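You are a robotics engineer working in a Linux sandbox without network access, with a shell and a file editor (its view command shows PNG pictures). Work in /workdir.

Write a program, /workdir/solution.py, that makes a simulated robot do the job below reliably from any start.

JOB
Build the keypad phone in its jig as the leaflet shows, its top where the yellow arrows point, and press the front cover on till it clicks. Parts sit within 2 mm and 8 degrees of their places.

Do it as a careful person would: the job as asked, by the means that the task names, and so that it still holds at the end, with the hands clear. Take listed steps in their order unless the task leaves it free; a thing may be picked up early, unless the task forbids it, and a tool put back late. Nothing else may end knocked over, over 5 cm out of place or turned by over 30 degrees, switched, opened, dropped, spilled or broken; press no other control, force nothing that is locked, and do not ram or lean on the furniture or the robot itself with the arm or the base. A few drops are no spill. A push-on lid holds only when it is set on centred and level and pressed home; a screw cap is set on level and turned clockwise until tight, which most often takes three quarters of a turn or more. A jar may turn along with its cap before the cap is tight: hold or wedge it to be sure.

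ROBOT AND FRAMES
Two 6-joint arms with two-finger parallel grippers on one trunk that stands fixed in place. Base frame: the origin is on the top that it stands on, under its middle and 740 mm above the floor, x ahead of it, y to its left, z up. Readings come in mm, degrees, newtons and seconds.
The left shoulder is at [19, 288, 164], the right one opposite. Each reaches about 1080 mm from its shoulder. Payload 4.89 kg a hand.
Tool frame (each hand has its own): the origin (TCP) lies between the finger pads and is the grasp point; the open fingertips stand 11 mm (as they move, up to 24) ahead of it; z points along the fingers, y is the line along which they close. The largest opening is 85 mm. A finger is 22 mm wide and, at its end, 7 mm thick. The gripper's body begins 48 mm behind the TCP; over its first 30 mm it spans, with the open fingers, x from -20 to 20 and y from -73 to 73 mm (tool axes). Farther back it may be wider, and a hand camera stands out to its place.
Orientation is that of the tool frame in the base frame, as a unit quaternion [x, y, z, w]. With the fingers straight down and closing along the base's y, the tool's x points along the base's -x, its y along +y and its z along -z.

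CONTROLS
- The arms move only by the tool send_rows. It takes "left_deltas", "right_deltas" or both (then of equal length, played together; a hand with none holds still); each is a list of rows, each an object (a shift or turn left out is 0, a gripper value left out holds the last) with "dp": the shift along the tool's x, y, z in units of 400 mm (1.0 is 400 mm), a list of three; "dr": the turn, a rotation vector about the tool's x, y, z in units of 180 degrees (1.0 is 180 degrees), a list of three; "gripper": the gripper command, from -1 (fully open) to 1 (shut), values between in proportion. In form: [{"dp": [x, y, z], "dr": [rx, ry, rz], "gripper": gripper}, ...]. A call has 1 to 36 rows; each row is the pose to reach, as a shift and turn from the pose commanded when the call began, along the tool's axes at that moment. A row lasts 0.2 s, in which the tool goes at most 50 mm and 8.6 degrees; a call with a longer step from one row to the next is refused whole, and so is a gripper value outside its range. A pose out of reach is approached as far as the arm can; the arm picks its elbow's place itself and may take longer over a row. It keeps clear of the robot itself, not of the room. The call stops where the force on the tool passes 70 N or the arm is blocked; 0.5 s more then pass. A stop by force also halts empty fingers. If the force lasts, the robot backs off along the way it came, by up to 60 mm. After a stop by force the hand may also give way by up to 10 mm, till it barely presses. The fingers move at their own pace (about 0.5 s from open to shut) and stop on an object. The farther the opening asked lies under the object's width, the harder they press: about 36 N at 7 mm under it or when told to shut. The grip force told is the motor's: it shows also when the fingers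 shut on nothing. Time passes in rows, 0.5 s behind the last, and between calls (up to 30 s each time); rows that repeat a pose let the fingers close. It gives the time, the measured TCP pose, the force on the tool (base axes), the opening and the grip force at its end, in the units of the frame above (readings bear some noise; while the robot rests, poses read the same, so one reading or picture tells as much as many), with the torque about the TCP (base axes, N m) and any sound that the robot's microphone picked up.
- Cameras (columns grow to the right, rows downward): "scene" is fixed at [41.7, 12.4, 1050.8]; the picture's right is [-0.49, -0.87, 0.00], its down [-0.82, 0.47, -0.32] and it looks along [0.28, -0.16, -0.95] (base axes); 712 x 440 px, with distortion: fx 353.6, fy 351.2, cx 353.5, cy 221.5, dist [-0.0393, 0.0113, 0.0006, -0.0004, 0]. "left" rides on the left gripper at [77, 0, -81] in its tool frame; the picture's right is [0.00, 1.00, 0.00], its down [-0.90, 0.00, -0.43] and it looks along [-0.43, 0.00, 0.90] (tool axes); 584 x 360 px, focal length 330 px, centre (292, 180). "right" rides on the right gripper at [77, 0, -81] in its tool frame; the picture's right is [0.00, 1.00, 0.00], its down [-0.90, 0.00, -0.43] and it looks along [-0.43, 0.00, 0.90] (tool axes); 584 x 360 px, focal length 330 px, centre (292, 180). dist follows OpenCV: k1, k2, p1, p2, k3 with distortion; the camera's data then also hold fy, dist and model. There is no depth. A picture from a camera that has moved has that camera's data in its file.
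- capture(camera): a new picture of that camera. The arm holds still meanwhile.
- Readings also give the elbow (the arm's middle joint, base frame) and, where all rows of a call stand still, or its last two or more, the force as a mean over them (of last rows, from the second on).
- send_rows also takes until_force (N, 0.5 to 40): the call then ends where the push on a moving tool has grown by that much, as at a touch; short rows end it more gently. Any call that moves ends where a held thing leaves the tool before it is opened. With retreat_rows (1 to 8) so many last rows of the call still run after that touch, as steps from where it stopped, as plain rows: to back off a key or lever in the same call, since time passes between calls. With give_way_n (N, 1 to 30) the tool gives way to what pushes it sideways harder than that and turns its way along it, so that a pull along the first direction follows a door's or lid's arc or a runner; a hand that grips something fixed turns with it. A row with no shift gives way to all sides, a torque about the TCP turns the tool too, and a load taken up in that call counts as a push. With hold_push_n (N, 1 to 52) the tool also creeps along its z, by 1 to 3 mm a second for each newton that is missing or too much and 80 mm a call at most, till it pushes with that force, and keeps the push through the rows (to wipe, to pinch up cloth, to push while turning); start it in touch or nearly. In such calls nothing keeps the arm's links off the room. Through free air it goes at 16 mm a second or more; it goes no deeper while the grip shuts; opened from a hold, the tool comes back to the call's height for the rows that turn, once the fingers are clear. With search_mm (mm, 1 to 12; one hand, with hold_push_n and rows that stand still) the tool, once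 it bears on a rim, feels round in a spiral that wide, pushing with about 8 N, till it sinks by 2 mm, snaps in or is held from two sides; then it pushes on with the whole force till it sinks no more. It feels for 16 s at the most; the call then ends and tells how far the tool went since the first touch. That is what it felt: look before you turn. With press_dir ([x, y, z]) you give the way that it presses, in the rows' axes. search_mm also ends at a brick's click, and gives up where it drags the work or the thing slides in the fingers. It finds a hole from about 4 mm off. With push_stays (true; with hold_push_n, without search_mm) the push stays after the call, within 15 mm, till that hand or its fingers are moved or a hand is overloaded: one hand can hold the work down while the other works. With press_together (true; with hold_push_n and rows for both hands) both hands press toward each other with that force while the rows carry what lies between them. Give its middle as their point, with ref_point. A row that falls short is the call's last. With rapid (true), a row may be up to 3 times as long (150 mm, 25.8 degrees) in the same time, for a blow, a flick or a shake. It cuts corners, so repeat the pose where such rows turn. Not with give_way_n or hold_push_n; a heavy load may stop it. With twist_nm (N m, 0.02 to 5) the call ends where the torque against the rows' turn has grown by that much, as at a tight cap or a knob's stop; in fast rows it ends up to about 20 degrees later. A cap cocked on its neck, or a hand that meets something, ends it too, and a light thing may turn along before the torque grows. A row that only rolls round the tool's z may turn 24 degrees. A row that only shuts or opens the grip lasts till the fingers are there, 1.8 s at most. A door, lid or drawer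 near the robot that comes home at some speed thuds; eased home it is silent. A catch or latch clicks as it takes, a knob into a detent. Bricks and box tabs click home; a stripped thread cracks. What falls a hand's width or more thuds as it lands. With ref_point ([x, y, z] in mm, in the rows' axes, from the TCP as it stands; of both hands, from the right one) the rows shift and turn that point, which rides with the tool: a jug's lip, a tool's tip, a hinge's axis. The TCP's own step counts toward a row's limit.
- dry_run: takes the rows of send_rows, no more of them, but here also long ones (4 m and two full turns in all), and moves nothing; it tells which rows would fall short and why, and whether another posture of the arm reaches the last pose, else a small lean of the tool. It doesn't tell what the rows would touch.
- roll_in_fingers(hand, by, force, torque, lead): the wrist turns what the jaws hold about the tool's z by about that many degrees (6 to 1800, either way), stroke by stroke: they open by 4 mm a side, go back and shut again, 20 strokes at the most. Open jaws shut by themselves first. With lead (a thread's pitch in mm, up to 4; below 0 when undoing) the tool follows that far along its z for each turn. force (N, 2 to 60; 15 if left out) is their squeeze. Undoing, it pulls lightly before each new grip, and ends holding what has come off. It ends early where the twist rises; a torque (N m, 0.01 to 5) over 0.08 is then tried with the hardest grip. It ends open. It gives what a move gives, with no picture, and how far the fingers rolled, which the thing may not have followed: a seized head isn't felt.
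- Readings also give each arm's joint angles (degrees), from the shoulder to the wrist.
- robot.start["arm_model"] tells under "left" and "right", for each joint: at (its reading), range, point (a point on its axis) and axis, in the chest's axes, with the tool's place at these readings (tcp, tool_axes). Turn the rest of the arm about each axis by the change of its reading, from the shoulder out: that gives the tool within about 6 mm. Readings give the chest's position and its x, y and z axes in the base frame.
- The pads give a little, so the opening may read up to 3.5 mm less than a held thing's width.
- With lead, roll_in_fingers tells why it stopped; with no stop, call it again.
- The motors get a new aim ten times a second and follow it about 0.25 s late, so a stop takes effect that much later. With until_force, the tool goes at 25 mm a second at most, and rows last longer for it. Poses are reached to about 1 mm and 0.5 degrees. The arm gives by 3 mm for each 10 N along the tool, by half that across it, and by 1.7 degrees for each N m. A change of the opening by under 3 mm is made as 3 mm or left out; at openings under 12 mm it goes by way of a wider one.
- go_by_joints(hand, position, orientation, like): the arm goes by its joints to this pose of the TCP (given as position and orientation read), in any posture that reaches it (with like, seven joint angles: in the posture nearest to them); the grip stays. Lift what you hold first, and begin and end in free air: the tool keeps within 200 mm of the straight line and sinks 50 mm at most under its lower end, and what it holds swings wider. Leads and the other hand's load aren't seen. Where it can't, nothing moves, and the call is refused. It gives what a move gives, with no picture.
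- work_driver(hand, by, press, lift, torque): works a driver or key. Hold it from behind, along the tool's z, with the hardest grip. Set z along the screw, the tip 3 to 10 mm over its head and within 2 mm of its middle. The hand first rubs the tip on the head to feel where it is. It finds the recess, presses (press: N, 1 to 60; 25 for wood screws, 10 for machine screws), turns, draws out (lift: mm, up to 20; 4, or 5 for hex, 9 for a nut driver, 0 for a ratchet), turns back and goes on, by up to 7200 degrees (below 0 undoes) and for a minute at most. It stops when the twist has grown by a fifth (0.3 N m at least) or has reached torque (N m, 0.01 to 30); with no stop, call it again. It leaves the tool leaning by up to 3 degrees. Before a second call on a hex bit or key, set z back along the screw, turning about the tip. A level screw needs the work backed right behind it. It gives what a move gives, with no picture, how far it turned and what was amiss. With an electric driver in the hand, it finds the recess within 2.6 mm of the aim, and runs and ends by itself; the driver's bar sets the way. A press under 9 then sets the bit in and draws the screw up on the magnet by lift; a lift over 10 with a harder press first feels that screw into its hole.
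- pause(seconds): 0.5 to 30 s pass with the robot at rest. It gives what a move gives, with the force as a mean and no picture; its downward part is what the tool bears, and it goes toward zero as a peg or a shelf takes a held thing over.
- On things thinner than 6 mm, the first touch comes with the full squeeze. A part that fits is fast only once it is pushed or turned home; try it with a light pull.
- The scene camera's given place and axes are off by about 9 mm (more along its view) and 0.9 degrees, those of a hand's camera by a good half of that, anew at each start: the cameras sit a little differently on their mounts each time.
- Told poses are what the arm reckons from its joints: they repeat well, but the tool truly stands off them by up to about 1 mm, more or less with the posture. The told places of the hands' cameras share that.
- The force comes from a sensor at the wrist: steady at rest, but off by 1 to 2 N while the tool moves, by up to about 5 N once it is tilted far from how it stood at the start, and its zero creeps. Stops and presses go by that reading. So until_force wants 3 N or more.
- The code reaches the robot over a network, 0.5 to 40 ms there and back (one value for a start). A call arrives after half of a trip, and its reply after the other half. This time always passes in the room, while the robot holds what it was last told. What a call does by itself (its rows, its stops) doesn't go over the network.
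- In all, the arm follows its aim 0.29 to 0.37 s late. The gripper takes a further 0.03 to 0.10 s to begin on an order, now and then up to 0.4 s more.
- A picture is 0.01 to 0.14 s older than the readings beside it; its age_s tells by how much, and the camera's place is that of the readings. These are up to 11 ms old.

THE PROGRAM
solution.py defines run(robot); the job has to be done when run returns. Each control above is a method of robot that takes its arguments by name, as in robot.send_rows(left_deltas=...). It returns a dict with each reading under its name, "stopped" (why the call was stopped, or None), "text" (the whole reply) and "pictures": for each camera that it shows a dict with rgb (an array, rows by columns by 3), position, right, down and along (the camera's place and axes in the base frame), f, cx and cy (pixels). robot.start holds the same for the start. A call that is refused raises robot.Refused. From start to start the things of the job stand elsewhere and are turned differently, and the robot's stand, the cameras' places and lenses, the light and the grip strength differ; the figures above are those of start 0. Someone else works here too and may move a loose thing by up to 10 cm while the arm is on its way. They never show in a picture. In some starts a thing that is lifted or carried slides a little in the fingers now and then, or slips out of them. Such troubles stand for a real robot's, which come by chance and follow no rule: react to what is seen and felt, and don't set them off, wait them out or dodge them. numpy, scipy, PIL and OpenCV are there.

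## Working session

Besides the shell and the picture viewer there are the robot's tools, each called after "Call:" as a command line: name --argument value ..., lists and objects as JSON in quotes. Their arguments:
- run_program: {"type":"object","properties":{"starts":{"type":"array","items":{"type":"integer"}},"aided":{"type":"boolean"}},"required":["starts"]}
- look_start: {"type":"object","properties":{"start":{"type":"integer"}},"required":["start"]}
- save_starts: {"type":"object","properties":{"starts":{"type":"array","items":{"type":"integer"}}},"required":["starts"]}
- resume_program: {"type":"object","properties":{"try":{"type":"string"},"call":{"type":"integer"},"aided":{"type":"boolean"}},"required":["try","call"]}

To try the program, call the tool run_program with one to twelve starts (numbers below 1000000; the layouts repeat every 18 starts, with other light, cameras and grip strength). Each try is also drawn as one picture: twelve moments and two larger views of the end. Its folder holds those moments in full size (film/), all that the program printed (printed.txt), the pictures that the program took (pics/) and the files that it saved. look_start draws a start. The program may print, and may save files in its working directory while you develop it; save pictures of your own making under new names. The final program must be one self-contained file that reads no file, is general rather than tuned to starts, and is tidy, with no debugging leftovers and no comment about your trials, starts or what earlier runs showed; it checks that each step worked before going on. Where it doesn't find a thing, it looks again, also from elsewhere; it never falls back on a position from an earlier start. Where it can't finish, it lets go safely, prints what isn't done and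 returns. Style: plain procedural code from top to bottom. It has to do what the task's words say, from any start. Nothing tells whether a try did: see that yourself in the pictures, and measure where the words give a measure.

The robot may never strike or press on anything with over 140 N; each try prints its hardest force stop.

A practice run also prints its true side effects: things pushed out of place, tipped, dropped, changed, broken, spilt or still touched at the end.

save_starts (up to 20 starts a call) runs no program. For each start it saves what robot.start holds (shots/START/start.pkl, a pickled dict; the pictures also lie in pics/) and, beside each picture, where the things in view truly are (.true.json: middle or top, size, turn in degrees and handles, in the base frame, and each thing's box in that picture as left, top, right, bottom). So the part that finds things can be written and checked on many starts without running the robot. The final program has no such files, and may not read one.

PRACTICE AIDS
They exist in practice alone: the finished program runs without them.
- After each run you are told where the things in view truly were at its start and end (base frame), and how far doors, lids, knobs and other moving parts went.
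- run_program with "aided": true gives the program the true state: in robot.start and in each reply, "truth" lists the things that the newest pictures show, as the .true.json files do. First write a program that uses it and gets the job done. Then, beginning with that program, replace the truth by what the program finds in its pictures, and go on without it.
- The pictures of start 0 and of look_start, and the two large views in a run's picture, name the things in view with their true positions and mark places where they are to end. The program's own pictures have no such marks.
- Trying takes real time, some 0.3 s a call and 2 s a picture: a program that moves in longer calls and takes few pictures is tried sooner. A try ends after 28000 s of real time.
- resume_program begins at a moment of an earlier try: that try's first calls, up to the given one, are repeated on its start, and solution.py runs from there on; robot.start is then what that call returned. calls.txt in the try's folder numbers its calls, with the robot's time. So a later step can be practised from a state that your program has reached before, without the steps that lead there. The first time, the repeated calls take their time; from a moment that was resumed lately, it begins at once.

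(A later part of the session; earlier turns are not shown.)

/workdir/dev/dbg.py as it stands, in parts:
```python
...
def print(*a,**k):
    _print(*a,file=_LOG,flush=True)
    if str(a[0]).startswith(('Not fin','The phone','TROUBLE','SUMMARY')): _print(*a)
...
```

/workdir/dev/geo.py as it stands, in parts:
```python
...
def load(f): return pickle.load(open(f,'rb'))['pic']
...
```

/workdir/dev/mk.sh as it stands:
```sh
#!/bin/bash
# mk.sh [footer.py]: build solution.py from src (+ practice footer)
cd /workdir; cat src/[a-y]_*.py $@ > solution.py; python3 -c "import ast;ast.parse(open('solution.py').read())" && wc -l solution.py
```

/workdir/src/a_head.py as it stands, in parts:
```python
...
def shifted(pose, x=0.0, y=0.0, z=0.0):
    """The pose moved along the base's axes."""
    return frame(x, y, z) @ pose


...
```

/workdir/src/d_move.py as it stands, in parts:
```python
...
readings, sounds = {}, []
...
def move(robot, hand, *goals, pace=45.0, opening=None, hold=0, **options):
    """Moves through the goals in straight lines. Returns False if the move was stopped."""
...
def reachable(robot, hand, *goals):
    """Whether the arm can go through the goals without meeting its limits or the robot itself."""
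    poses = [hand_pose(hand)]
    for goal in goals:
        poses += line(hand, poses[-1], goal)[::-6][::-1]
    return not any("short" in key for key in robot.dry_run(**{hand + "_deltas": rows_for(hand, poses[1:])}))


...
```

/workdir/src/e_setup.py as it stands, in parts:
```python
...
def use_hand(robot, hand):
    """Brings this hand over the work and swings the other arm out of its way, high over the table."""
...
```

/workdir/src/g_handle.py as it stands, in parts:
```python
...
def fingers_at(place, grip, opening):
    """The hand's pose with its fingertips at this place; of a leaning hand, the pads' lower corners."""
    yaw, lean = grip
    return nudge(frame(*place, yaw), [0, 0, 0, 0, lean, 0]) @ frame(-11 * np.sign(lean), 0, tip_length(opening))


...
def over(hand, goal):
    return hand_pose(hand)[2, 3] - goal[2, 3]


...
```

```bash
cd /workdir; awk '/----------- loudspeaker/{f=1} /----------- camera/{f=0} f' runs/046_start63/log.txt | grep -v 'best_fit\|overview' | cut -c1-220 | head -110
```

```text
[387] ----------- loudspeaker
[390 v84] look_at_support <0.16 0.03 22.00 | -0.1 t0.0> 
[415 v85] examine loudspeaker guess <119.83 317.62 13.00 | 3.4 t0.0> -> <119.68 317.99 12.75 | 3.6 t0.0>  TRUE [120.0, 318.0, 16.0] 3 t0 z[13.0, 18.0]
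      ! call 535 {'stopped': "stopped in row 10 (right hand): the arm was blocked (arm near the robot's b"} ([132.5 291.7  84.7]) [[-1.6, -1.6, -0.6]]
[759 v91] reach_for (270, 60) 
      ! call 762 {'stopped': 'stopped in row 2 (right hand): the arm was blocked (forearm on something ou'} ([120.  303.5  75.1]) [[-2.4, -3.7, -0.9]]
[762 v91] feel_top loudspeaker 35.75 F [-2.4, -3.7, -0.9] TRUE [120.0, 318.0, 16.0] 3 t0 z[13.0, 18.0] 
      ! call 764 {'stopped': 'stopped in row 2 (right hand): the arm was blocked (forearm on something ou'} ([118.9 303.7  75.8]) [[-2.7, -4.3, -0.6]]
      refine: hand-frame shift [-0.15 -0.42] yaw -3.6 q 0.98
      ! call 766 {'stopped': 'stopped in row 1 (right hand): the arm was blocked (forearm on something ou'} ([119.4 304.1  77.5]) [[-2.8, -4.4, -0.7]]
[766 v92] lower err [-0.93  1.35 42.56] yaw -0.65 F [-2.8, -4.4, -0.7] 
      ! call 769 {'stopped': 'stopped in row 1 (right hand): the arm was blocked (forearm on something ou'} ([121.9 301.1  74.8]) [[-2.4, -3.8, -0.9]]
[769 v92] lower err [ 1.4   0.84 39.86] yaw -0.60 F [-2.4, -3.8, -0.9] 
[771 v92] straddle None over 39.9 
[771 v91] pick None opening 22.9 f 0.0  TRUE [120.0, 318.0, 16.0] 3 t0 z[13.0, 18.0]
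[797 v92] examine loudspeaker guess <119.68 317.99 12.75 | 3.6 t0.0> -> <119.61 317.94 12.78 | 3.4 t0.0>  TRUE [120.0, 318.0, 16.0] 3 t0 z[13.0, 18.0]
      ! call 885 {'stopped': "stopped in row 10 (right hand): the arm was blocked (arm near the robot's b"} ([115.9 306.5  67.7]) [[-0.7, -1.4, -0.3]]
[1127 v94] reach_for (300, 60) 
[1132 v94] feel_top loudspeaker 0.23 F [-1.3, -5.3, -0.3] TRUE [120.0, 318.0, 16.0] 3 t0 z[13.0, 18.0] 
      refine: hand-frame shift [-0.02 -0.06] yaw 9.6 q 0.97
[1142 v95] lower err [ 0.2  -0.   -0.19] yaw 0.13 F [-1.6, -5.5, -1.5] 
[1144 v95] straddle 0 over -3.3 
[1146 v95] grasp True 17.8 
[1146 v94] pick <8.63 -0.00 -23.05 | 74.1 t60.4> opening 17.8 f 17.3  TRUE [119.0, 317.0, 16.0] 3 t1 z[13.0, 19.0]
[1152 v96] set_down <102.30 108.80 46.30 | -56.2 t60.3> 
[1158 v96] examine loudspeaker guess <93.17 121.63 13.00 | 4.8 t0.0> -> <93.82 119.52 12.89 | 5.1 t0.0>  TRUE [94.0, 120.0, 16.0] 4 t0 z[13.0, 18.0]
[1160 v98] reach_for (0, 0) 
[1163 v98] feel_top loudspeaker -0.13 F [-0.2, 1.1, 0.9] TRUE [94.0, 120.0, 16.0] 4 t0 z[13.0, 18.0] 
      refine: hand-frame shift [ 0.08 -0.19] yaw 2.4 q 0.95
[1170 v99] lower err [0.18 0.27 0.12] yaw -0.32 F [-0.4, 1.0, 0.2] 
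[1170 v99] straddle 0 over 0.1 
[1172 v99] grasp True 17.8 
[1172 v98] pick <-0.15 0.00 -25.83 | 0.0 t0.1> opening 17.8 f 19.5  TRUE [94.0, 120.0, 16.0] 4 t0 z[13.0, 18.0]
      DROPPED lean 5  TRUE [250.0, 3.0, 32.0] -80 t118 z[20.0, 45.0]
[1186 v101] examine loudspeaker guess <244.10 15.05 23.30 | 0.5 t0.0> -> None  TRUE [251.0, -2.0, 28.0] -93 t180 z[26.0, 31.0]
[1196 v103] look_around None  TRUE [251.0, -2.0, 28.0] -93 t180 z[26.0, 31.0]
[1213 v106] survey ('right', 5) 
[1225 v111] changed_places [[129.0, 314.0, 24.0], [125.0, 335.0, 9.0], [251.0, -1.0, 27.0]] 
[1247 v115] examine loudspeaker guess <129.45 313.88 21.20 | 2.9 t0.0> -> None 
[1271 v117] examine loudspeaker guess <124.95 334.88 6.20 | 2.9 t0.0> -> None 
[1278 v119] examine loudspeaker guess <250.95 -1.12 24.20 | 2.9 t0.0> -> None  TRUE [251.0, -2.0, 28.0] -93 t180 z[26.0, 31.0]
[1316 v121] examine_toppled [129.45 313.88  23.7 ] -> (0.33, loudspeaker on its side, <128.14 317.20 13.30 | 11.1 t17.0>) 
[1348 v124] examine_toppled [124.95 334.88   8.7 ] -> (0.00, None, None) 
[1361 v124] examine_toppled [250.95  -1.12  26.7 ] -> (0.84, loudspeaker on its back, <250.96 -2.31 25.42 | -97.3 t0.2>)  TRUE [251.0, -2.0, 28.0] -93 t180 z[26.0, 31.0]
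[1364 v128] reach_for (90, 0) 
[1367 v128] feel_top loudspeaker on its back -0.06 F [0.0, 0.9, 1.1] TRUE [251.0, -2.0, 28.0] -93 t180 z[25.0, 31.0] 
[1377 v128] lower err [ 0.2  -0.7  -0.68] yaw 0.50 F [0.2, 0.8, 0.7] 
[1377 v128] straddle 0 over -0.7 
[1379 v128] grasp True 18.1 
[1379 v128] pick <-0.25 -0.00 -24.33 | -90.0 t0.1> opening 18.1 f 19.2 
[1384 v128] set_down <93.10 121.40 48.80 | -7.9 t0.2> 
[1384 v128] turn_over <92.95 121.43 13.00 | -97.9 t0.0> 
[1391 v128] examine loudspeaker guess <92.95 121.43 13.00 | -97.9 t0.0> -> None  TRUE [93.0, 122.0, 16.0] -94 t180 z[13.0, 18.0]
[1404 v130] examine_toppled [ 92.95 121.43  15.5 ] -> (0.92, loudspeaker on its back, <92.80 121.75 11.15 | -131.5 t0.2>)  TRUE [93.0, 122.0, 16.0] -94 t180 z[13.0, 18.0]
[1409 v134] feel_top loudspeaker on its back 1.82 F [0.0, 0.6, 1.1] TRUE [93.0, 122.0, 16.0] -94 t180 z[13.0, 18.0] 
[1417 v134] lower err [-0.19 -0.34 -0.42] yaw -0.09 F [-1.2, 0.2, 0.1] 
[1421 v134] grasp False 20.0 
[1422 v134] tip_over None 
[1422 v134] turn_over <94.90 121.02 12.97 | 3.1 t0.0> 
[1429 v134] examine loudspeaker guess <94.90 121.02 12.97 | 3.1 t0.0> -> None  TRUE [97.0, 122.0, 16.0] -96 t180 z[13.0, 18.0]
[1442 v136] examine_toppled [ 94.9  121.02  15.47] -> (0.91, loudspeaker on its back, <96.48 121.74 11.47 | 129.8 t0.1>)  TRUE [97.0, 122.0, 16.0] -96 t180 z[13.0, 18.0]
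[1447 v140] feel_top loudspeaker on its back 1.39 F [0.4, 0.9, 1.2] TRUE [97.0, 122.0, 16.0] -96 t180 z[13.0, 18.0] 
[1457 v140] lower err [ 0.09 -0.45  0.08] yaw -0.35 F [-0.9, -0.1, 0.2] 
[1461 v140] grasp False 19.2 
[1462 v140] tip_over None 
[1462 v140] turn_over <94.90 121.02 12.87 | 3.1 t0.0> 
[1469 v140] examine loudspeaker guess <94.90 121.02 12.87 | 3.1 t0.0> -> None  TRUE [99.0, 122.0, 16.0] -100 t180 z[13.0, 18.0]
[1482 v142] examine_toppled [ 94.9  121.02  15.37] -> (0.91, loudspeaker on its back, <98.56 122.17 11.19 | 29.8 t0.1>)  TRUE [99.0, 122.0, 16.0] -100 t180 z[13.0, 18.0]
[1487 v146] feel_top loudspeaker on its back 1.58 F [0.2, 0.8, 0.6] TRUE [99.0, 122.0, 16.0] -100 t180 z[13.0, 18.0] 
[1495 v146] lower err [ 0.   -0.07 -0.62] yaw -0.24 F [-1.0, 0.2, 0.5] 
[1499 v146] grasp False 19.6 
[1500 v146] tip_over None 
[1500 v146] turn_over <94.90 121.02 12.77 | 3.1 t0.0> 
[1507 v146] examine loudspeaker guess <94.90 121.02 12.77 | 3.1 t0.0> -> None  TRUE [121.0, 120.0, 16.0] -95 t180 z[13.0, 18.0]
[1520 v148] examine_toppled [ 94.9  121.02  15.27] -> (0.17, loudspeaker on its side, <118.94 120.44 5.67 | 6.7 t22.8>)  TRUE [121.0, 120.0, 16.0] -95 t180 z[13.0, 18.0]
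[1537 v155] examine loudspeaker guess <140.58 47.41 3.00 | 3.4 t0.0> -> None  TRUE [121.0, 120.0, 16.0] -95 t180 z[13.0, 18.0]
[1537 v152] look_around None  TRUE [121.0, 120.0, 16.0] -95 t180 z[13.0, 18.0]
[1554 v157] survey ('right', 5) 
[1566 v162] changed_places [[125.0, 116.0, 24.0], [125.0, 318.0, 21.0], [120.0, 338.0, 6.0]]  TRUE [121.0, 120.0, 16.0] -95 t180 z[13.0, 18.0]
[1573 v166] examine loudspeaker guess <124.95 115.88 21.20 | 2.9 t0.0> -> None  TRUE [121.0, 120.0, 16.0] -95 t180 z[13.0, 18.0]
[1595 v168] examine loudspeaker guess <124.95 318.38 18.20 | 2.9 t0.0> -> None 
[1619 v170] examine loudspeaker guess <120.45 337.88 3.20 | 2.9 t0.0> -> None 
[1632 v172] examine_toppled [124.95 115.88  23.7 ] -> (0.83, loudspeaker on its back, <121.35 119.72 13.17 | -82.6 t0.1>)  TRUE [121.0, 120.0, 16.0] -95 t180 z[13.0, 18.0]
[1665 v176] examine_toppled [124.95 318.38  20.7 ] -> (0.00, None, None) 
[1697 v177] examine_toppled [120.45 337.88   5.7 ] -> (0.00, None, None) 
[1700 v177] reach_for (0, 0) 
[1703 v177] feel_top loudspeaker on its back -0.30 F [0.6, 1.0, 1.0] 
[1708 v177] lower err [0.38 0.13 0.22] yaw 0.13 F [0.3, 0.6, 1.3] 
[1708 v177] straddle 0 over 0.2 
[1710 v177] grasp True 17.8 
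[1710 v177] pick <0.23 0.00 -24.43 | 0.0 t0.3> opening 17.8 f 17.1 
[1715 v177] set_down <91.90 120.70 49.60 | -83.8 t0.4> 
[1715 v177] turn_over <91.99 120.61 13.00 | -83.8 t0.0> 
[1722 v177] examine loudspeaker guess <91.99 120.61 13.00 | -83.8 t0.0> -> None  TRUE [92.0, 121.0, 16.0] -97 t180 z[13.0, 18.0]
[1735 v179] examine_toppled [ 91.99 120.61  15.5 ] -> (0.92, loudspeaker on its back, <92.13 121.03 11.42 | -86.3 t0.2>)  TRUE [92.0, 121.0, 16.0] -97 t180 z[13.0, 18.0]
[1740 v183] feel_top loudspeaker on its back 1.35 F [0.4, 1.4, 1.6] TRUE [92.0, 121.0, 16.0] -97 t180 z[13.0, 18.0] 
[1750 v183] lower err [-0.26 -0.73 -0.02] yaw -0.08 F [-0.8, 0.7, 0.8] 
[1754 v183] grasp False 18.9 
[1755 v183] tip_over None 
[1755 v183] turn_over <94.90 121.02 12.77 | 3.1 t0.0> 
[1762 v183] examine loudspeaker guess <94.90 121.02 12.77 | 3.1 t0.0> -> None  TRUE [92.0, 122.0, 16.0] -96 t180 z[13.0, 18.0]
[1775 v185] examine_toppled [ 94.9  121.02  15.27] -> (0.90, loudspeaker on its back, <91.74 121.54 11.42 | 173.3 t0.1>)  TRUE [92.0, 122.0, 16.0] -96 t180 z[13.0, 18.0]
[1780 v189] feel_top loudspeaker on its back 1.34 F [0.6, 1.2, 1.0] TRUE [92.0, 122.0, 16.0] -96 t180 z[13.0, 18.0] 
[1787 v189] lower err [-0.12 -0.12 -0.32] yaw -0.48 F [-1.2, 0.4, 0.6] 
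[1791 v189] grasp False 19.6 
[1792 v189] tip_over None 
[1792 v189] turn_over <94.90 121.02 12.77 | 3.1 t0.0> 
[1799 v189] examine loudspeaker guess <94.90 121.02 12.77 | 3.1 t0.0> -> None  TRUE [95.0, 123.0, 16.0] -104 t180 z[13.0, 18.0]
[1812 v191] examine_toppled [ 94.9  121.02  15.27] -> (0.91, loudspeaker on its back, <95.00 122.88 11.18 | 103.5 t0.1>)  TRUE [95.0, 123.0, 16.0] -104 t180 z[13.0, 18.0]
[1817 v195] feel_top loudspeaker on its back 1.69 F [0.1, 0.9, 1.0] TRUE [95.0, 123.0, 16.0] -104 t180 z[13.0, 18.0] 
```

```bash
cd /workdir; awk '/----------- torch/{f=1} /----------- headphone/{f=0} f' runs/046_start63/log.txt | grep -v 'best_fit\|overview' | cut -c1-200 | head -100; python3 - <<'E'
import pickle,glob
last={}
for f in sorted(glob.glob('runs/046_start63/v*.pkl'),key=lambda s:int(s.split('/v')[1].split('_')[0])):
    d=pickle.load(open(f,'rb'))
    for t in d['truth'] or []:
        if t['name'] in('main board','headphone socket'):
            c=t['centre']
            if t['name'] in last and max(abs(a-b) for a,b in zip(c,last[t['name']]))>2: print(f,t['name'],last[t['name']],c,t['tilt'])
            last[t['name']]=c
E
```

```text
[2187] ----------- torch
[2190 v267] look_at_support <0.55 0.34 22.00 | -0.2 t0.0>  TRUE [187.0, 172.0, 16.0] 3 t0 z[13.0, 18.0]
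[2196 v268] examine torch guess <187.30 171.49 13.00 | 3.2 t0.0> -> <187.52 171.50 13.04 | 2.8 t0.0>  TRUE [187.0, 172.0, 16.0] 3 t0 z[13.0, 18.0]
[2210 v274] reach_for (90, 0) 
[2213 v274] feel_top torch -0.18 F [-1.1, 0.8, 1.4] TRUE [187.0, 172.0, 16.0] 3 t0 z[13.0, 18.0] 
      refine: hand-frame shift [ 0.1  -0.05] yaw 0.4 q 0.47
[2218 v275] lower err [-0.02 -0.21  0.05] yaw 0.11 F [-0.5, 0.8, 0.5] 
[2218 v275] straddle 0 over 0.1 
[2220 v275] grasp True 8.9 
[2220 v274] pick <3.21 0.00 -25.63 | -90.0 t0.0> opening 8.9 f 20.9  TRUE [188.0, 172.0, 16.0] 3 t0 z[13.0, 18.0]
      DROPPED lean 40  TRUE [263.0, 7.0, 29.0] -16 t41 z[24.0, 34.0]
[2234 v277] examine torch guess <260.84 36.01 13.00 | 0.2 t0.0> -> None  TRUE [263.0, 7.0, 29.0] -16 t41 z[24.0, 34.0]
[2253 v282] examine torch guess <265.18 11.85 3.00 | -26.7 t0.0> -> <261.42 7.05 26.01 | -14.6 t38.5>  TRUE [263.0, 7.0, 29.0] -16 t41 z[24.0, 34.0]
[2253 v279] look_around (torch, <261.42 7.05 26.01 | -14.6 t38.5>)  TRUE [263.0, 7.0, 29.0] -16 t41 z[24.0, 34.0]
[2256 v285] reach_for (180, 60) 
[2259 v285] feel_top torch -0.20 F [-0.4, 2.2, 1.4] TRUE [263.0, 7.0, 28.0] -16 t41 z[23.0, 33.0] 
      refine: hand-frame shift [ 0.09 -0.26] yaw -0.5 q 0.74
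[2271 v286] lower err [0.11 0.04 0.  ] yaw -0.14 F [-0.3, 2.2, 1.5] 
[2271 v286] straddle 2.5 over 0.0 
[2273 v286] grasp True 11.8 
[2273 v285] pick <10.30 -0.00 -26.77 | -180.0 t60.1> opening 11.8 f 17.5  TRUE [263.0, 7.0, 28.0] -16 t42 z[23.0, 34.0]
      ! call 2276 {'right hand out of reach, approached as far as the arm can': "row 4 (row 4: the arm would meet the robot's body; short by 9.0 mm and 2.0 "} ([185.8  55.1  59.3]) [[0.1, 2.8, 1.6]]
      ! call 2277 {'right hand out of reach, approached as far as the arm can': "row 2 (row 2: the arm would meet the robot's body; short by 4.0 mm and 0.0 "} ([185.8  55.   59.3]) [[0.3, 2.4, 1.4]]
[2279 v287] set_down <185.80 54.90 71.70 | 164.1 t37.1> 
[2286 v287] examine torch guess <193.54 53.11 13.00 | -15.1 t0.0> -> None  TRUE [132.0, 75.0, 6.0] 71 t90 z[0.0, 12.0]
[2305 v292] examine torch guess <201.78 9.38 3.00 | 2.7 t0.0> -> None  TRUE [132.0, 75.0, 6.0] 71 t90 z[0.0, 12.0]
[2305 v289] look_around None  TRUE [132.0, 75.0, 6.0] 71 t90 z[0.0, 12.0]
[2323 v295] survey ('right', 5) 
[2334 v300] examine torch guess <177.56 271.48 3.00 | -178.4 t0.0> -> None  TRUE [132.0, 75.0, 6.0] 71 t90 z[0.0, 12.0]
[2346 v303] changed_places [[131.0, 75.0, 9.0], [188.0, 185.0, 3.0], [183.0, 3.0, 6.0]]  TRUE [132.0, 75.0, 6.0] 71 t90 z[0.0, 12.0]
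[2353 v307] examine torch guess <130.95 75.38 6.20 | 2.8 t0.0> -> None  TRUE [132.0, 75.0, 6.0] 71 t90 z[0.0, 12.0]
[2361 v309] examine torch guess <187.95 184.88 0.20 | 2.8 t0.0> -> None  TRUE [132.0, 75.0, 6.0] 71 t90 z[0.0, 12.0]
[2368 v311] examine torch guess <183.45 3.38 3.20 | 2.8 t0.0> -> None  TRUE [132.0, 75.0, 6.0] 71 t90 z[0.0, 12.0]
[2381 v313] examine_toppled [130.95  75.38   8.7 ] -> (0.80, torch on its side, <131.94 74.85 0.59 | -109.8 t0.1>)  TRUE [132.0, 75.0, 6.0] 71 t90 z[0.0, 12.0]
[2394 v317] examine_toppled [187.95 184.88   2.7 ] -> (0.23, torch on its side, <187.33 174.15 -1.02 | -169.0 t25.1>)  TRUE [132.0, 75.0, 6.0] 71 t90 z[0.0, 12.0]
[2407 v321] examine_toppled [183.45   3.38   5.7 ] -> (0.37, torch on its front, <189.98 8.31 2.64 | -44.6 t2.5>)  TRUE [132.0, 75.0, 6.0] 71 t90 z[0.0, 12.0]
[2410 v325] reach_for (90, 0) 
[2413 v325] feel_top torch on its side -1.12 F [-1.2, 0.8, 0.8] TRUE [132.0, 75.0, 6.0] 171 t90 z[0.0, 12.0] 
[2422 v325] lower err [0.14 0.02 0.14] yaw -0.10 F [-0.7, 0.3, 1.0] 
[2422 v325] straddle 0 over 0.1 
[2424 v325] grasp True 5.2 
[2424 v325] pick <-0.18 -0.00 -29.43 | -90.0 t0.1> opening 5.2 f 26.3 
[2429 v325] set_down <93.30 120.60 53.60 | -20.7 t0.3> 
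[2429 v325] turn_over <93.21 120.77 13.00 | -110.7 t0.0> 
[2436 v325] examine torch guess <93.21 120.77 13.00 | -110.7 t0.0> -> None  TRUE [92.0, 121.0, 19.0] 126 t90 z[13.0, 25.0]
[2449 v327] examine_toppled [ 93.21 120.77  19.  ] -> (0.68, torch on its side, <92.61 121.12 13.37 | -112.7 t1.5>)  TRUE [92.0, 121.0, 19.0] 126 t90 z[13.0, 25.0]
[2454 v331] feel_top torch on its side -0.91 F [-0.9, 0.4, 1.4] TRUE [92.0, 121.0, 19.0] 3 t90 z[13.0, 25.0] 
[2461 v331] lower err [-0.04  0.09  0.27] yaw -0.36 F [-0.8, 0.1, 1.0] 
[2463 v331] grasp True 9.2 
[2469 v331] tip_over None 
[2469 v331] turn_over <94.90 121.02 12.47 | 3.1 t0.0> 
[2476 v331] examine torch guess <94.90 121.02 12.47 | 3.1 t0.0> -> None  TRUE [96.0, 123.0, 16.0] -30 t180 z[13.0, 18.0]
[2488 v333] examine_toppled [ 94.9  121.02  18.47] -> (0.80, torch on its back, <96.06 122.52 14.25 | -28.5 t0.1>)  TRUE [96.0, 123.0, 16.0] -30 t180 z[13.0, 18.0]
[2493 v337] feel_top torch on its back -1.38 F [-0.4, 0.2, 1.1] TRUE [96.0, 123.0, 16.0] -30 t180 z[13.0, 18.0] 
[2508 v337] lower err [ 0.39 -0.29  0.2 ] yaw 0.25 F [-1.0, 0.3, 0.9] 
[2510 v337] grasp True 11.8 
[2518 v337] grasp True 11.8 
[2524 v337] tip_over None 
[2524 v337] turn_over <94.90 121.02 12.87 | 3.1 t0.0> 
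[2530 v337] examine torch guess <94.90 121.02 12.87 | 3.1 t0.0> -> <95.42 120.59 13.39 | -130.4 t0.0>  TRUE [95.0, 121.0, 16.0] -130 t0 z[13.0, 18.0]
[2532 v339] reach_for (90, 0) 
[2535 v339] feel_top torch -0.52 F [-1.0, 1.0, 1.6] TRUE [95.0, 121.0, 16.0] -130 t0 z[13.0, 18.0] 
      refine: hand-frame shift [-0.08 -0.23] yaw -0.2 q 0.48
[2541 v340] lower err [ 0.07  0.17 -0.45] yaw 0.27 F [-0.7, 0.7, 1.0] 
[2541 v340] straddle 0 over -0.4 
[2543 v340] grasp True 8.9 
[2543 v339] pick <3.22 0.00 -25.21 | -90.0 t0.4> opening 8.9 f 21.1  TRUE [95.0, 121.0, 16.0] -130 t0 z[13.0, 18.0]
[2547 v342] has_slid False (0.00, 0.84) opening 8.9 at <272.69 8.59 38.26 | -1.3 t0.2> TRUE [273.0, 8.0, 41.0] -1 t0 z[38.0, 44.0] 
[2550 v342] lower err [0.59 0.01 2.37] yaw 0.02 F [-0.6, 0.8, 2.0] 
[2555 v342] feel_top torch 2.07 F [-0.8, 0.3, 2.2] TRUE [276.0, 9.0, 27.0] -1 t15 z[23.0, 31.0] 
[2556 v342] press_home torch False 
[2562 v342] examine torch guess <275.52 8.05 23.30 | -0.2 t0.0> -> <275.43 8.60 24.61 | 6.8 t0.0>  TRUE [276.0, 9.0, 27.0] -1 t15 z[24.0, 31.0]
[2567 v344] feel_top torch 1.87 F [-0.8, -0.1, 2.2] TRUE [276.0, 9.0, 27.0] -1 t15 z[23.0, 31.0] 
[2573 v344] feel_top torch 1.87 F [-1.0, -0.1, 2.1] TRUE [276.0, 7.0, 27.0] -5 t14 z[23.0, 31.0] 
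[2574 v344] press_home torch False 
[2580 v344] examine torch guess <275.52 8.05 23.30 | -0.2 t0.0> -> <275.76 7.53 24.25 | 1.8 t0.0>  TRUE [276.0, 7.0, 27.0] -5 t15 z[24.0, 31.0]
[2583 v346] look_at_support <0.06 0.30 22.00 | -0.4 t0.0>  TRUE [276.0, 7.0, 27.0] -5 t15 z[24.0, 31.0]
[2586 v347] feel_top torch 1.87 F [-1.0, -0.1, 1.7] TRUE [276.0, 7.0, 27.0] -5 t13 z[23.0, 31.0] 
[2592 v347] feel_top torch 1.47 F [-1.3, -0.1, 1.8] TRUE [277.0, 7.0, 27.0] -6 t13 z[23.0, 31.0] 
[2593 v347] press_home torch False 
[2599 v347] examine torch guess <275.07 7.80 23.30 | -0.4 t0.0> -> <276.06 7.25 24.39 | 0.1 t0.0>  TRUE [276.0, 7.0, 27.0] -7 t15 z[24.0, 31.0]
[2602 v349] look_at_support <0.48 0.17 22.00 | -0.4 t0.0>  TRUE [276.0, 7.0, 27.0] -7 t15 z[24.0, 31.0]
[2604 v350] reach_for (90, 0) 
[2607 v350] feel_top torch 0.77 F [-0.6, 0.2, 2.1] TRUE [276.0, 7.0, 27.0] -6 t13 z[23.0, 31.0] 
      refine: hand-frame shift [-0.26  0.38] yaw -3.9 q 0.67
[2621 v351] lower err [-0.18  0.    0.15] yaw -0.22 F [-0.5, 0.6, 0.9] 
[2621 v351] straddle 0 over 0.2 
      ! call 2625 {'stopped': 'stopped in row 3 (right hand): the held thing left the tool; the commanded '} ([275.1   4.3  61.8]) [[-0.8, -0.3, 0.0]]
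[2626 v351] grasp False 4.1 
[2626 v350] pick None opening 4.1 f 0.1  TRUE [275.0, 8.0, 26.0] 0 t0 z[24.0, 29.0]
[2632 v351] examine torch guess <276.06 7.25 24.39 | 0.1 t0.0> -> <274.89 8.03 23.81 | -0.0 t0.0>  TRUE [275.0, 8.0, 26.0] 0 t0 z[24.0, 29.0]
[2637 v353] feel_top torch -0.03 F [-0.4, -0.2, 1.4] TRUE [275.0, 8.0, 26.0] 0 t0 z[23.0, 29.0] 
[2638 v353] press_home torch True 
[2644 v353] examine torch guess <275.48 7.68 23.30 | -0.4 t0.0> -> <275.05 8.16 23.70 | 0.2 t0.0>  TRUE [275.0, 8.0, 26.0] 0 t0 z[24.0, 29.0]
[2644 v355] note_placed torch err [-0.44  0.48  0.4   0.    0.    0.59] 
[2644 v267] fit_part =========== torch done  TRUE [275.0, 8.0, 26.0] 0 t0 z[24.0, 29.0]
[2650 v355] examine battery guess <208.43 0.14 23.30 | -0.4 t0.0> -> <207.91 -0.04 23.29 | -0.6 t0.0>  TRUE [208.0, 0.0, 26.0] 0 t0 z[24.0, 29.0]
[2650 v355] is_still_seated battery True  TRUE [208.0, 0.0, 26.0] 0 t0 z[24.0, 29.0]
[2656 v357] examine loudspeaker guess <250.50 9.85 23.30 | -0.4 t0.0> -> <249.79 10.06 23.21 | 0.1 t0.0>  TRUE [250.0, 10.0, 26.0] -153 t0 z[24.0, 29.0]
[2656 v357] is_still_seated loudspeaker True  TRUE [250.0, 10.0, 26.0] -153 t0 z[24.0, 29.0]
runs/046_start63/v195_examine-loudspeaker.pkl main board [91.0, 201.0, 14.0] [89.0, 209.0, 14.0] 0
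runs/046_start63/v254_examine-camera.pkl main board [89.0, 209.0, 14.0] [89.0, 214.0, 14.0] 0
runs/046_start63/v337_examine-torch.pkl headphone socket [185.0, 221.0, 16.0] [178.0, 241.0, 8.0] 180
```

```bash
cd /workdir; python3 - <<'E'
import pickle,glob
for f in sorted(glob.glob('runs/046_start63/v*.pkl'),key=lambda s:int(s.split('/v')[1].split('_')[0])):
    n=int(f.split('/v')[1].split('_')[0])
    if not 185<n<340: continue
    d=pickle.load(open(f,'rb'))
    o=[(t['name'][:4],t['centre'],t['yaw']) for t in d['truth'] or [] if t['name'] in('main board','headphone socket')]
    if o and (n>315 or 185<n<200 or 245<n<256): print(f.split('/')[-1],o)
E
grep -n "tip_over" runs/046_start63/log.txt | cut -c1-60; ls runs/046_start63 | grep -v '^v\|^state'; sed -n '2463,2470p' runs/046_start63/calls.txt | cut -c1-250
```

```text
v186_examine_toppled-loudspeaker.pkl [('head', [185.0, 221.0, 16.0], -87.0), ('main', [91.0, 201.0, 14.0], -87.0)]
v187_examine_toppled-loudspeaker.pkl [('head', [185.0, 221.0, 16.0], -87.0), ('main', [91.0, 201.0, 14.0], -87.0)]
v188_examine_toppled-loudspeaker.pkl [('head', [185.0, 221.0, 16.0], -87.0), ('main', [91.0, 201.0, 14.0], -87.0)]
v189_examine-loudspeaker.pkl [('head', [185.0, 221.0, 16.0], -87.0), ('main', [91.0, 201.0, 14.0], -87.0)]
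v190_examine-loudspeaker.pkl [('head', [185.0, 221.0, 16.0], -87.0), ('main', [91.0, 201.0, 14.0], -87.0)]
v191_examine_toppled-loudspeaker.pkl [('head', [185.0, 221.0, 16.0], -87.0), ('main', [91.0, 201.0, 14.0], -87.0)]
v192_examine_toppled-loudspeaker.pkl [('head', [185.0, 221.0, 16.0], -87.0), ('main', [91.0, 201.0, 14.0], -87.0)]
v193_examine_toppled-loudspeaker.pkl [('head', [185.0, 221.0, 16.0], -87.0), ('main', [91.0, 201.0, 14.0], -87.0)]
v194_examine_toppled-loudspeaker.pkl [('head', [185.0, 221.0, 16.0], -87.0), ('main', [91.0, 201.0, 14.0], -87.0)]
v195_examine-loudspeaker.pkl [('head', [185.0, 221.0, 16.0], -87.0), ('main', [89.0, 209.0, 14.0], -96.0)]
v196_examine-loudspeaker.pkl [('head', [185.0, 221.0, 16.0], -87.0), ('main', [89.0, 209.0, 14.0], -96.0)]
v197_pick-loudspeaker.pkl [('head', [185.0, 221.0, 16.0], -87.0), ('main', [89.0, 209.0, 14.0], -96.0)]
v198_fit_part-loudspeaker.pkl [('head', [185.0, 221.0, 16.0], -87.0), ('main', [89.0, 209.0, 14.0], -96.0)]
v199_fit_part-loudspeaker.pkl [('head', [185.0, 221.0, 16.0], -87.0), ('main', [89.0, 209.0, 14.0], -96.0)]
v246_examine_toppled-camera.pkl [('head', [185.0, 221.0, 16.0], -87.0), ('main', [89.0, 209.0, 14.0], -96.0)]
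v247_examine_toppled-camera.pkl [('head', [185.0, 221.0, 16.0], -87.0), ('main', [89.0, 209.0, 14.0], -96.0)]
v248_examine-camera.pkl [('head', [185.0, 221.0, 16.0], -87.0), ('main', [89.0, 209.0, 14.0], -96.0)]
v249_examine-camera.pkl [('head', [185.0, 221.0, 16.0], -87.0), ('main', [89.0, 209.0, 14.0], -96.0)]
v250_examine_toppled-camera.pkl [('head', [185.0, 221.0, 16.0], -87.0), ('main', [89.0, 209.0, 14.0], -96.0)]
v251_examine_toppled-camera.pkl [('head', [185.0, 221.0, 16.0], -87.0), ('main', [89.0, 209.0, 14.0], -96.0)]
v252_examine_toppled-camera.pkl [('head', [185.0, 221.0, 16.0], -87.0), ('main', [89.0, 209.0, 14.0], -96.0)]
v253_examine_toppled-camera.pkl [('head', [185.0, 221.0, 16.0], -87.0), ('main', [89.0, 209.0, 14.0], -96.0)]
v254_examine-camera.pkl [('head', [185.0, 221.0, 16.0], -87.0), ('main', [89.0, 214.0, 14.0], -102.0)]
v255_examine-camera.pkl [('head', [185.0, 221.0, 16.0], -87.0), ('main', [89.0, 214.0, 14.0], -102.0)]
v316_examine_toppled-torch.pkl [('head', [185.0, 221.0, 16.0], -87.0), ('main', [89.0, 214.0, 14.0], -102.0)]
v317_examine_toppled-torch.pkl [('head', [185.0, 221.0, 16.0], -87.0), ('main', [89.0, 214.0, 14.0], -102.0)]
v318_examine_toppled-torch.pkl [('head', [185.0, 221.0, 16.0], -87.0), ('main', [89.0, 214.0, 14.0], -102.0)]
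v319_examine_toppled-torch.pkl [('head', [185.0, 221.0, 16.0], -87.0), ('main', [89.0, 214.0, 14.0], -102.0)]
v320_examine_toppled-torch.pkl [('head', [185.0, 221.0, 16.0], -87.0), ('main', [89.0, 214.0, 14.0], -102.0)]
v321_examine_toppled-torch.pkl [('head', [185.0, 221.0, 16.0], -87.0), ('main', [89.0, 214.0, 14.0], -102.0)]
v322_examine_toppled-torch.pkl [('head', [185.0, 221.0, 16.0], -87.0), ('main', [89.0, 214.0, 14.0], -102.0)]
v323_examine_toppled-torch.pkl [('head', [185.0, 221.0, 16.0], -87.0), ('main', [89.0, 214.0, 14.0], -102.0)]
v324_examine_toppled-torch.pkl [('head', [185.0, 221.0, 16.0], -87.0), ('main', [89.0, 214.0, 14.0], -102.0)]
v325_examine-torch.pkl [('head', [185.0, 221.0, 16.0], -87.0), ('main', [89.0, 214.0, 14.0], -102.0)]
v326_examine-torch.pkl [('head', [185.0, 221.0, 16.0], -87.0), ('main', [89.0, 214.0, 14.0], -102.0)]
v327_examine_toppled-torch.pkl [('head', [185.0, 221.0, 16.0], -87.0), ('main', [89.0, 214.0, 14.0], -102.0)]
v328_examine_toppled-torch.pkl [('head', [185.0, 221.0, 16.0], -87.0), ('main', [89.0, 214.0, 14.0], -102.0)]
v329_examine_toppled-torch.pkl [('head', [185.0, 221.0, 16.0], -87.0), ('main', [89.0, 214.0, 14.0], -102.0)]
v330_examine_toppled-torch.pkl [('head', [185.0, 221.0, 16.0], -87.0), ('main', [89.0, 214.0, 14.0], -102.0)]
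v331_examine-torch.pkl [('head', [185.0, 221.0, 16.0], -87.0), ('main', [88.0, 215.0, 14.0], -104.0)]
v332_examine-torch.pkl [('head', [185.0, 221.0, 16.0], -87.0), ('main', [88.0, 215.0, 14.0], -104.0)]
v333_examine_toppled-torch.pkl [('head', [185.0, 221.0, 16.0], -87.0), ('main', [88.0, 215.0, 14.0], -104.0)]
v334_examine_toppled-torch.pkl [('head', [185.0, 221.0, 16.0], -87.0), ('main', [88.0, 215.0, 14.0], -104.0)]
v335_examine_toppled-torch.pkl [('head', [185.0, 221.0, 16.0], -87.0), ('main', [88.0, 215.0, 14.0], -104.0)]
v336_examine_toppled-torch.pkl [('head', [185.0, 221.0, 16.0], -87.0), ('main', [88.0, 215.0, 14.0], -104.0)]
v337_examine-torch.pkl [('head', [178.0, 241.0, 8.0], 125.0), ('main', [88.0, 215.0, 14.0], -104.0)]
v338_examine-torch.pkl [('head', [178.0, 241.0, 8.0], 125.0), ('main', [88.0, 215.0, 14.0], -104.0)]
v339_pick-torch.pkl [('head', [178.0, 241.0, 8.0], 125.0), ('main', [88.0, 215.0, 14.0], -104.0)]
153:[1422 v134] tip_over None 
160:[1462 v140] tip_over None 
167:[1500 v146] tip_over None 
195:[1755 v183] tip_over None 
202:[1792 v189] tip_over None 
210:[1840 v195] tip_over None 
273:[2117 v254] tip_over None 
356:[2469 v331] tip_over None 
364:[2524 v337] tip_over None 
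calls.txt
film
film.png
log.txt
pics
printed.txt
solution.py
surveys.pkl
2463 1990.3 s send_rows
2464 1991.7 s send_rows
2465 1994.8 s send_rows
2466 1997.0 s send_rows
2467 1998.2 s send_rows
2468 1999.7 s send_rows
2469 2000.9 s send_rows
2470 2000.9 s dry_run
```

```bash
cd /workdir; cat > dev/steep.py <<'E'

def run(robot):
    readings.update(robot.start)
    hand='right'; use_hand(robot,hand)
    for x,y,yaw in ((150,-100,70),(150,-100,40)):
      for lean in (66,70,74,78,82,86):
        for opening in (12,):
            goal=fingers_at((x,y,0),(yaw,lean),opening)
            if not reachable(robot,hand,shifted(goal,z=50),goal): print(yaw,lean,'unreachable'); continue
            move(robot,hand,shifted(goal,z=50),opening=opening,hold=3)
            f0=np.array(readings['right_force']);t0=np.array(readings['right_torque'])
            ok=move(robot,hand,shifted(goal,z=-3),pace=1.5,until_force=6)
            f=np.array(readings['right_force'])-f0;t=np.array(readings['right_torque'])-t0
            print(yaw,lean,opening,'over %.1f'%over(hand,goal),f.round(1),t.round(2),str(readings['stopped'])[:90])
            move(robot,hand,shifted(goal,z=50))
E
dev/mk.sh dev/steep.py
```

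```text
1495 solution.py
```

Call:
run_program --starts '[0]'

```text
start 0: the program ran to its end; ended at 105 s after 52 calls; force stops 0; side effects: none; picture: runs/047_start0/film.png
truly, at the start (base frame, mm): rear shell middle [263.0, 45.0, 19.0], turned -83.0 degrees; flat battery middle [213.0, 211.0, 16.0], turned -83.0 degrees; round loudspeaker middle [275.0, 243.0, 16.0], turned -83.0 degrees; main board middle [254.0, 125.0, 14.0], turned -83.0 degrees; display middle [245.0, -350.0, 15.0], turned -94.0 degrees; call key strip middle [241.0, -411.0, 16.0], turned -94.0 degrees; number keypad middle [320.0, -355.0, 16.0], turned -94.0 degrees; front cover middle [285.0, -272.0, 10.0], turned -94.0 degrees; leaflet middle [590.0, -148.0, 133.0], turned -89.0 degrees; parts board middle [277.0, 138.0, 7.0], turned -83.0 degrees
truly, at the end (base frame, mm): rear shell middle [270.0, 21.0, 17.0], turned -100.0 degrees; flat battery middle [213.0, 211.0, 16.0], turned -83.0 degrees; round loudspeaker middle [275.0, 243.0, 16.0], turned -83.0 degrees; main board middle [254.0, 125.0, 14.0], turned -83.0 degrees; display middle [245.0, -350.0, 15.0], turned -94.0 degrees; call key strip middle [241.0, -411.0, 16.0], turned -94.0 degrees; front cover middle [285.0, -272.0, 10.0], turned -94.0 degrees; parts board middle [277.0, 138.0, 7.0], turned -83.0 degrees; parts board middle [301.0, -335.0, 7.0], turned -94.0 degrees; leaflet middle [590.0, -148.0, 133.0], turned -89.0 degrees
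70 66 12 over -0.2 [-0.2  0.1  0.8] [ 0.02 -0.01  0.03] stopped in row 35 (right hand): the force on the tool changed by as much as was asked; the
70 70 12 over 8.0 [ 0.6 -0.4  2. ] [ 0.22 -0.08 -0.08] stopped in row 32 (right hand): the force on the tool changed by as much as was asked; the
70 74 12 over 17.2 [ 0.  -0.6  1.1] [ 0.12 -0.05 -0.03] stopped in row 25 (right hand): the force on the tool changed by as much as was asked; the
70 78 12 over 25.7 [ 0.  -0.3  2.4] [ 0.24 -0.1  -0.02] stopped in row 19 (right hand): the force on the tool changed by as much as was asked; the
70 82 12 over 34.7 [-0.1  0.1  1.1] [ 0.11 -0.06  0.01] stopped in row 13 (right hand): the force on the tool changed by as much as was asked; the
70 86 12 over 44.2 [0.6 0.5 0.4] [ 0.05 -0.03 -0.02] stopped in row 7 (right hand): the force on the tool changed by as much as was asked; the 
40 66 12 over -0.2 [ 0.2 -0.2  1.3] [ 0.07 -0.05 -0.03] stopped in row 35 (right hand): the force on the tool changed by as much as was asked; the
40 70 12 over 2.4 [-0.1 -0.1  2.1] [ 0.14 -0.17  0.01] stopped in row 35 (right hand): the force on the tool changed by as much as was asked; the
40 74 12 over 13.0 [ 0.  -0.3  0.9] [ 0.07 -0.06 -0.02] stopped in row 27 (right hand): the force on the tool changed by as much as was asked; the
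40 78 12 over 22.1 [ 0.3 -0.7  1.8] [ 0.14 -0.15 -0.08] stopped in row 22 (right hand): the force on the tool changed by as much as was asked; the
40 82 12 over 31.7 [ 0.5 -0.3  2.1] [ 0.2  -0.18 -0.07] stopped in row 15 (right hand): the force on the tool changed by as much as was asked; the
40 86 12 over 41.0 [-0.3  0.4  1.1] [ 0.12 -0.05  0.08] stopped in row 9 (right hand): the force on the tool changed by as much as was asked; the
```

```bash
cd /workdir; python3 - <<'E'
import json,glob
for s in (0,9):
    fs=glob.glob(f'shots/{s}/pics/*scene*.true.json')
    if fs:
        d=json.load(open(fs[0])); d=d if isinstance(d,list) else d.get('things',d)
        print(s,[(t['name'][:10],t['centre']) for t in d])
E
```

```text
0 [('rear shell', [263.0, 45.0, 19.0]), ('flat batte', [213.0, 211.0, 16.0]), ('round loud', [275.0, 243.0, 16.0]), ('main board', [254.0, 125.0, 14.0]), ('display', [245.0, -350.0, 15.0]), ('call key s', [241.0, -411.0, 16.0]), ('number key', [320.0, -355.0, 16.0]), ('front cove', [285.0, -272.0, 10.0]), ('leaflet', [590.0, -148.0, 133.0]), ('parts boar', [277.0, 138.0, 7.0])]
9 [('rear shell', [95.0, 121.0, 19.0]), ('flat batte', [56.0, 290.0, 16.0]), ('main board', [91.0, 201.0, 14.0]), ('display', [141.0, -218.0, 15.0]), ('call key s', [145.0, -279.0, 16.0]), ('number key', [216.0, -213.0, 16.0]), ('front cove', [171.0, -136.0, 10.0]), ('leaflet', [479.0, 104.0, 133.0])]
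```

```bash
cd /workdir; cat > dev/steep.py <<'E'

def run(robot):
    readings.update(robot.start)
    hand='right'; use_hand(robot,hand)
    for x,y,yaw,leans in ((170,-60,70,(-36,-40,-44,-48,-52)),(160,-220,90,(62,66,70,74))):
      for lean in leans:
        for opening in (12,):
            goal=fingers_at((x,y,0),(yaw,lean),opening)
            if not reachable(robot,hand,shifted(goal,z=50),goal): print(yaw,lean,'unreachable'); continue
            move(robot,hand,shifted(goal,z=50),opening=opening,hold=3)
            f0=np.array(readings['right_force']);t0=np.array(readings['right_torque'])
            ok=move(robot,hand,shifted(goal,z=-3),pace=1.5,until_force=6)
            f=np.array(readings['right_force'])-f0;t=np.array(readings['right_torque'])-t0
            print(yaw,lean,opening,'over %.1f'%over(hand,goal),f.round(1),t.round(2),str(readings['stopped'])[:70])
            if lean!=74: move(robot,hand,shifted(goal,z=50))
E
dev/mk.sh dev/steep.py
```

```text
1495 solution.py
```

Call:
run_program --starts '[0]'

```text
start 0: the program ran to its end; ended at 53 s after 24 calls; force stops 0; side effects: none; picture: runs/048_start0/film.png
truly, at the start (base frame, mm): rear shell middle [263.0, 45.0, 19.0], turned -83.0 degrees; flat battery middle [213.0, 211.0, 16.0], turned -83.0 degrees; round loudspeaker middle [275.0, 243.0, 16.0], turned -83.0 degrees; main board middle [254.0, 125.0, 14.0], turned -83.0 degrees; display middle [245.0, -350.0, 15.0], turned -94.0 degrees; call key strip middle [241.0, -411.0, 16.0], turned -94.0 degrees; number keypad middle [320.0, -355.0, 16.0], turned -94.0 degrees; front cover middle [285.0, -272.0, 10.0], turned -94.0 degrees; leaflet middle [590.0, -148.0, 133.0], turned -89.0 degrees; parts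 board middle [277.0, 138.0, 7.0], turned -83.0 degrees
truly, at the end (base frame, mm): rear shell middle [263.0, 45.0, 19.0], turned -83.0 degrees; flat battery middle [213.0, 211.0, 16.0], turned -83.0 degrees; round loudspeaker middle [275.0, 243.0, 16.0], turned -83.0 degrees; main board middle [254.0, 125.0, 14.0], turned -83.0 degrees; display middle [245.0, -350.0, 15.0], turned -94.0 degrees; earpiece middle [316.0, -416.0, 15.0], turned -94.0 degrees; call key strip middle [241.0, -411.0, 16.0], turned -94.0 degrees; number keypad middle [320.0, -355.0, 16.0], turned -94.0 degrees; front cover middle [285.0, -272.0, 10.0], turned -94.0 degrees; parts board middle [301.0, -335.0, 7.0], turned -94.0 degrees; parts board middle [277.0, 138.0, 7.0], turned -83.0 degrees; leaflet middle [590.0, -148.0, 133.0], turned -89.0 degrees
70 -36 unreachable
70 -40 unreachable
70 -44 unreachable
70 -48 unreachable
70 -52 unreachable
90 62 12 over -0.2 [ 0.  -0.4  1. ] [ 0.01  0.01 -0.01] stopped in row 35 (right hand): the force on the tool changed by as mu
90 66 12 over -0.2 [-0.2  0.   1.1] [0.04 0.01 0.03] stopped in row 36 (right hand): the force on the tool changed by as mu
90 70 12 over 2.2 [ 0.  -0.1  2.8] [ 0.25  0.03 -0.01] stopped in row 35 (right hand): the force on the tool changed by as mu
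90 74 12 over 10.4 [-0.5  0.   0.4] [ 0.05 -0.03  0.07] stopped in row 28 (right hand): the force on the tool changed by as mu
```

View /workdir/runs/048_start0/film.png

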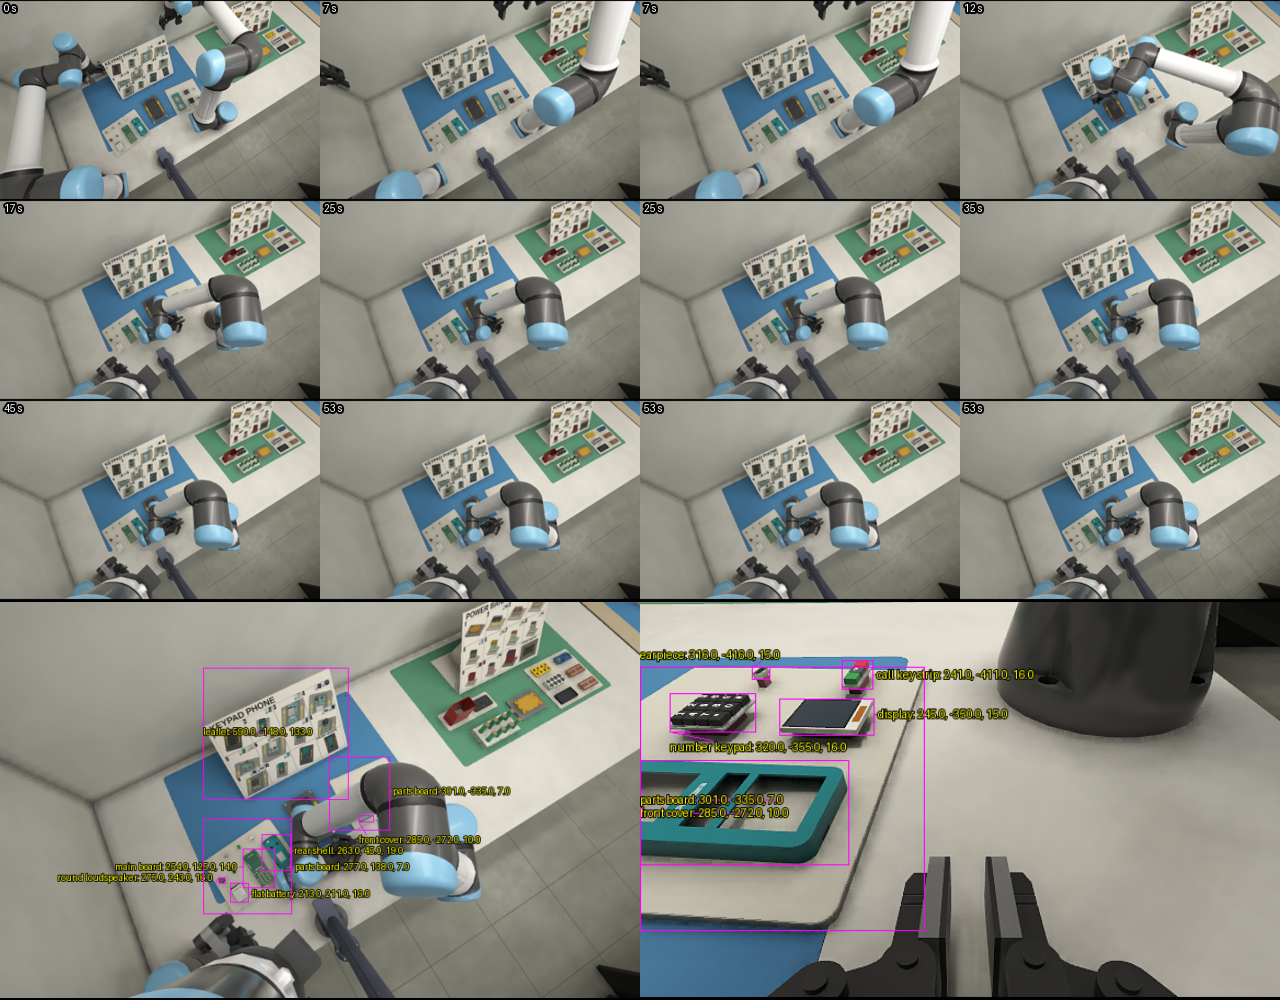

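```bash
cd /workdir; sed -i 's/for x,y,yaw,leans in .*/for x,y,yaw,leans in ((160,-200,-90,(-36,-40,-44,-48,-52)),(160,-30,90,(-36,-40,-44,-48,-52))):/' dev/steep.py; dev/mk.sh dev/steep.py
```

```text
1495 solution.py
```

Call:
run_program --starts '[0]'

```text
start 0: the program ran to its end; ended at 66 s after 29 calls; force stops 0; side effects: none; picture: runs/049_start0/film.png
truly, at the start (base frame, mm): rear shell middle [263.0, 45.0, 19.0], turned -83.0 degrees; flat battery middle [213.0, 211.0, 16.0], turned -83.0 degrees; round loudspeaker middle [275.0, 243.0, 16.0], turned -83.0 degrees; main board middle [254.0, 125.0, 14.0], turned -83.0 degrees; display middle [245.0, -350.0, 15.0], turned -94.0 degrees; call key strip middle [241.0, -411.0, 16.0], turned -94.0 degrees; number keypad middle [320.0, -355.0, 16.0], turned -94.0 degrees; front cover middle [285.0, -272.0, 10.0], turned -94.0 degrees; leaflet middle [590.0, -148.0, 133.0], turned -89.0 degrees; parts board middle [277.0, 138.0, 7.0], turned -83.0 degrees
truly, at the end (base frame, mm): rear shell middle [263.0, 45.0, 19.0], turned -83.0 degrees; flat battery middle [213.0, 211.0, 16.0], turned -83.0 degrees; round loudspeaker middle [275.0, 243.0, 16.0], turned -83.0 degrees; main board middle [254.0, 125.0, 14.0], turned -83.0 degrees; display middle [245.0, -350.0, 15.0], turned -94.0 degrees; earpiece middle [316.0, -416.0, 15.0], turned -94.0 degrees; call key strip middle [241.0, -411.0, 16.0], turned -94.0 degrees; number keypad middle [320.0, -355.0, 16.0], turned -94.0 degrees; front cover middle [285.0, -272.0, 10.0], turned -94.0 degrees; parts board middle [301.0, -335.0, 7.0], turned -94.0 degrees; parts board middle [277.0, 138.0, 7.0], turned -83.0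 degrees; leaflet middle [590.0, -148.0, 133.0], turned -89.0 degrees
-90 -36 12 over -0.3 [ 0.5 -0.1  0.6] [ 0.07  0.04 -0.03] stopped in row 35 (right hand): the force on the tool changed by as mu
-90 -40 12 over -0.3 [-0.2  0.6  1. ] [ 0.01 -0.05  0.04] stopped in row 36 (right hand): the force on the tool changed by as mu
-90 -44 12 over -0.2 [-0.5  1.   0.8] [-0.05 -0.07  0.06] stopped in row 36 (right hand): the force on the tool changed by as mu
-90 -48 12 over -0.2 [ 0.2 -0.2  1.2] [ 0.06  0.05 -0.02] stopped in row 35 (right hand): the force on the tool changed by as mu
-90 -52 12 over -0.2 [0.  0.3 1.4] [0.05 0.   0.01] stopped in row 36 (right hand): the force on the tool changed by as mu
90 -36 unreachable
90 -40 unreachable
90 -44 unreachable
90 -48 unreachable
90 -52 unreachable
```

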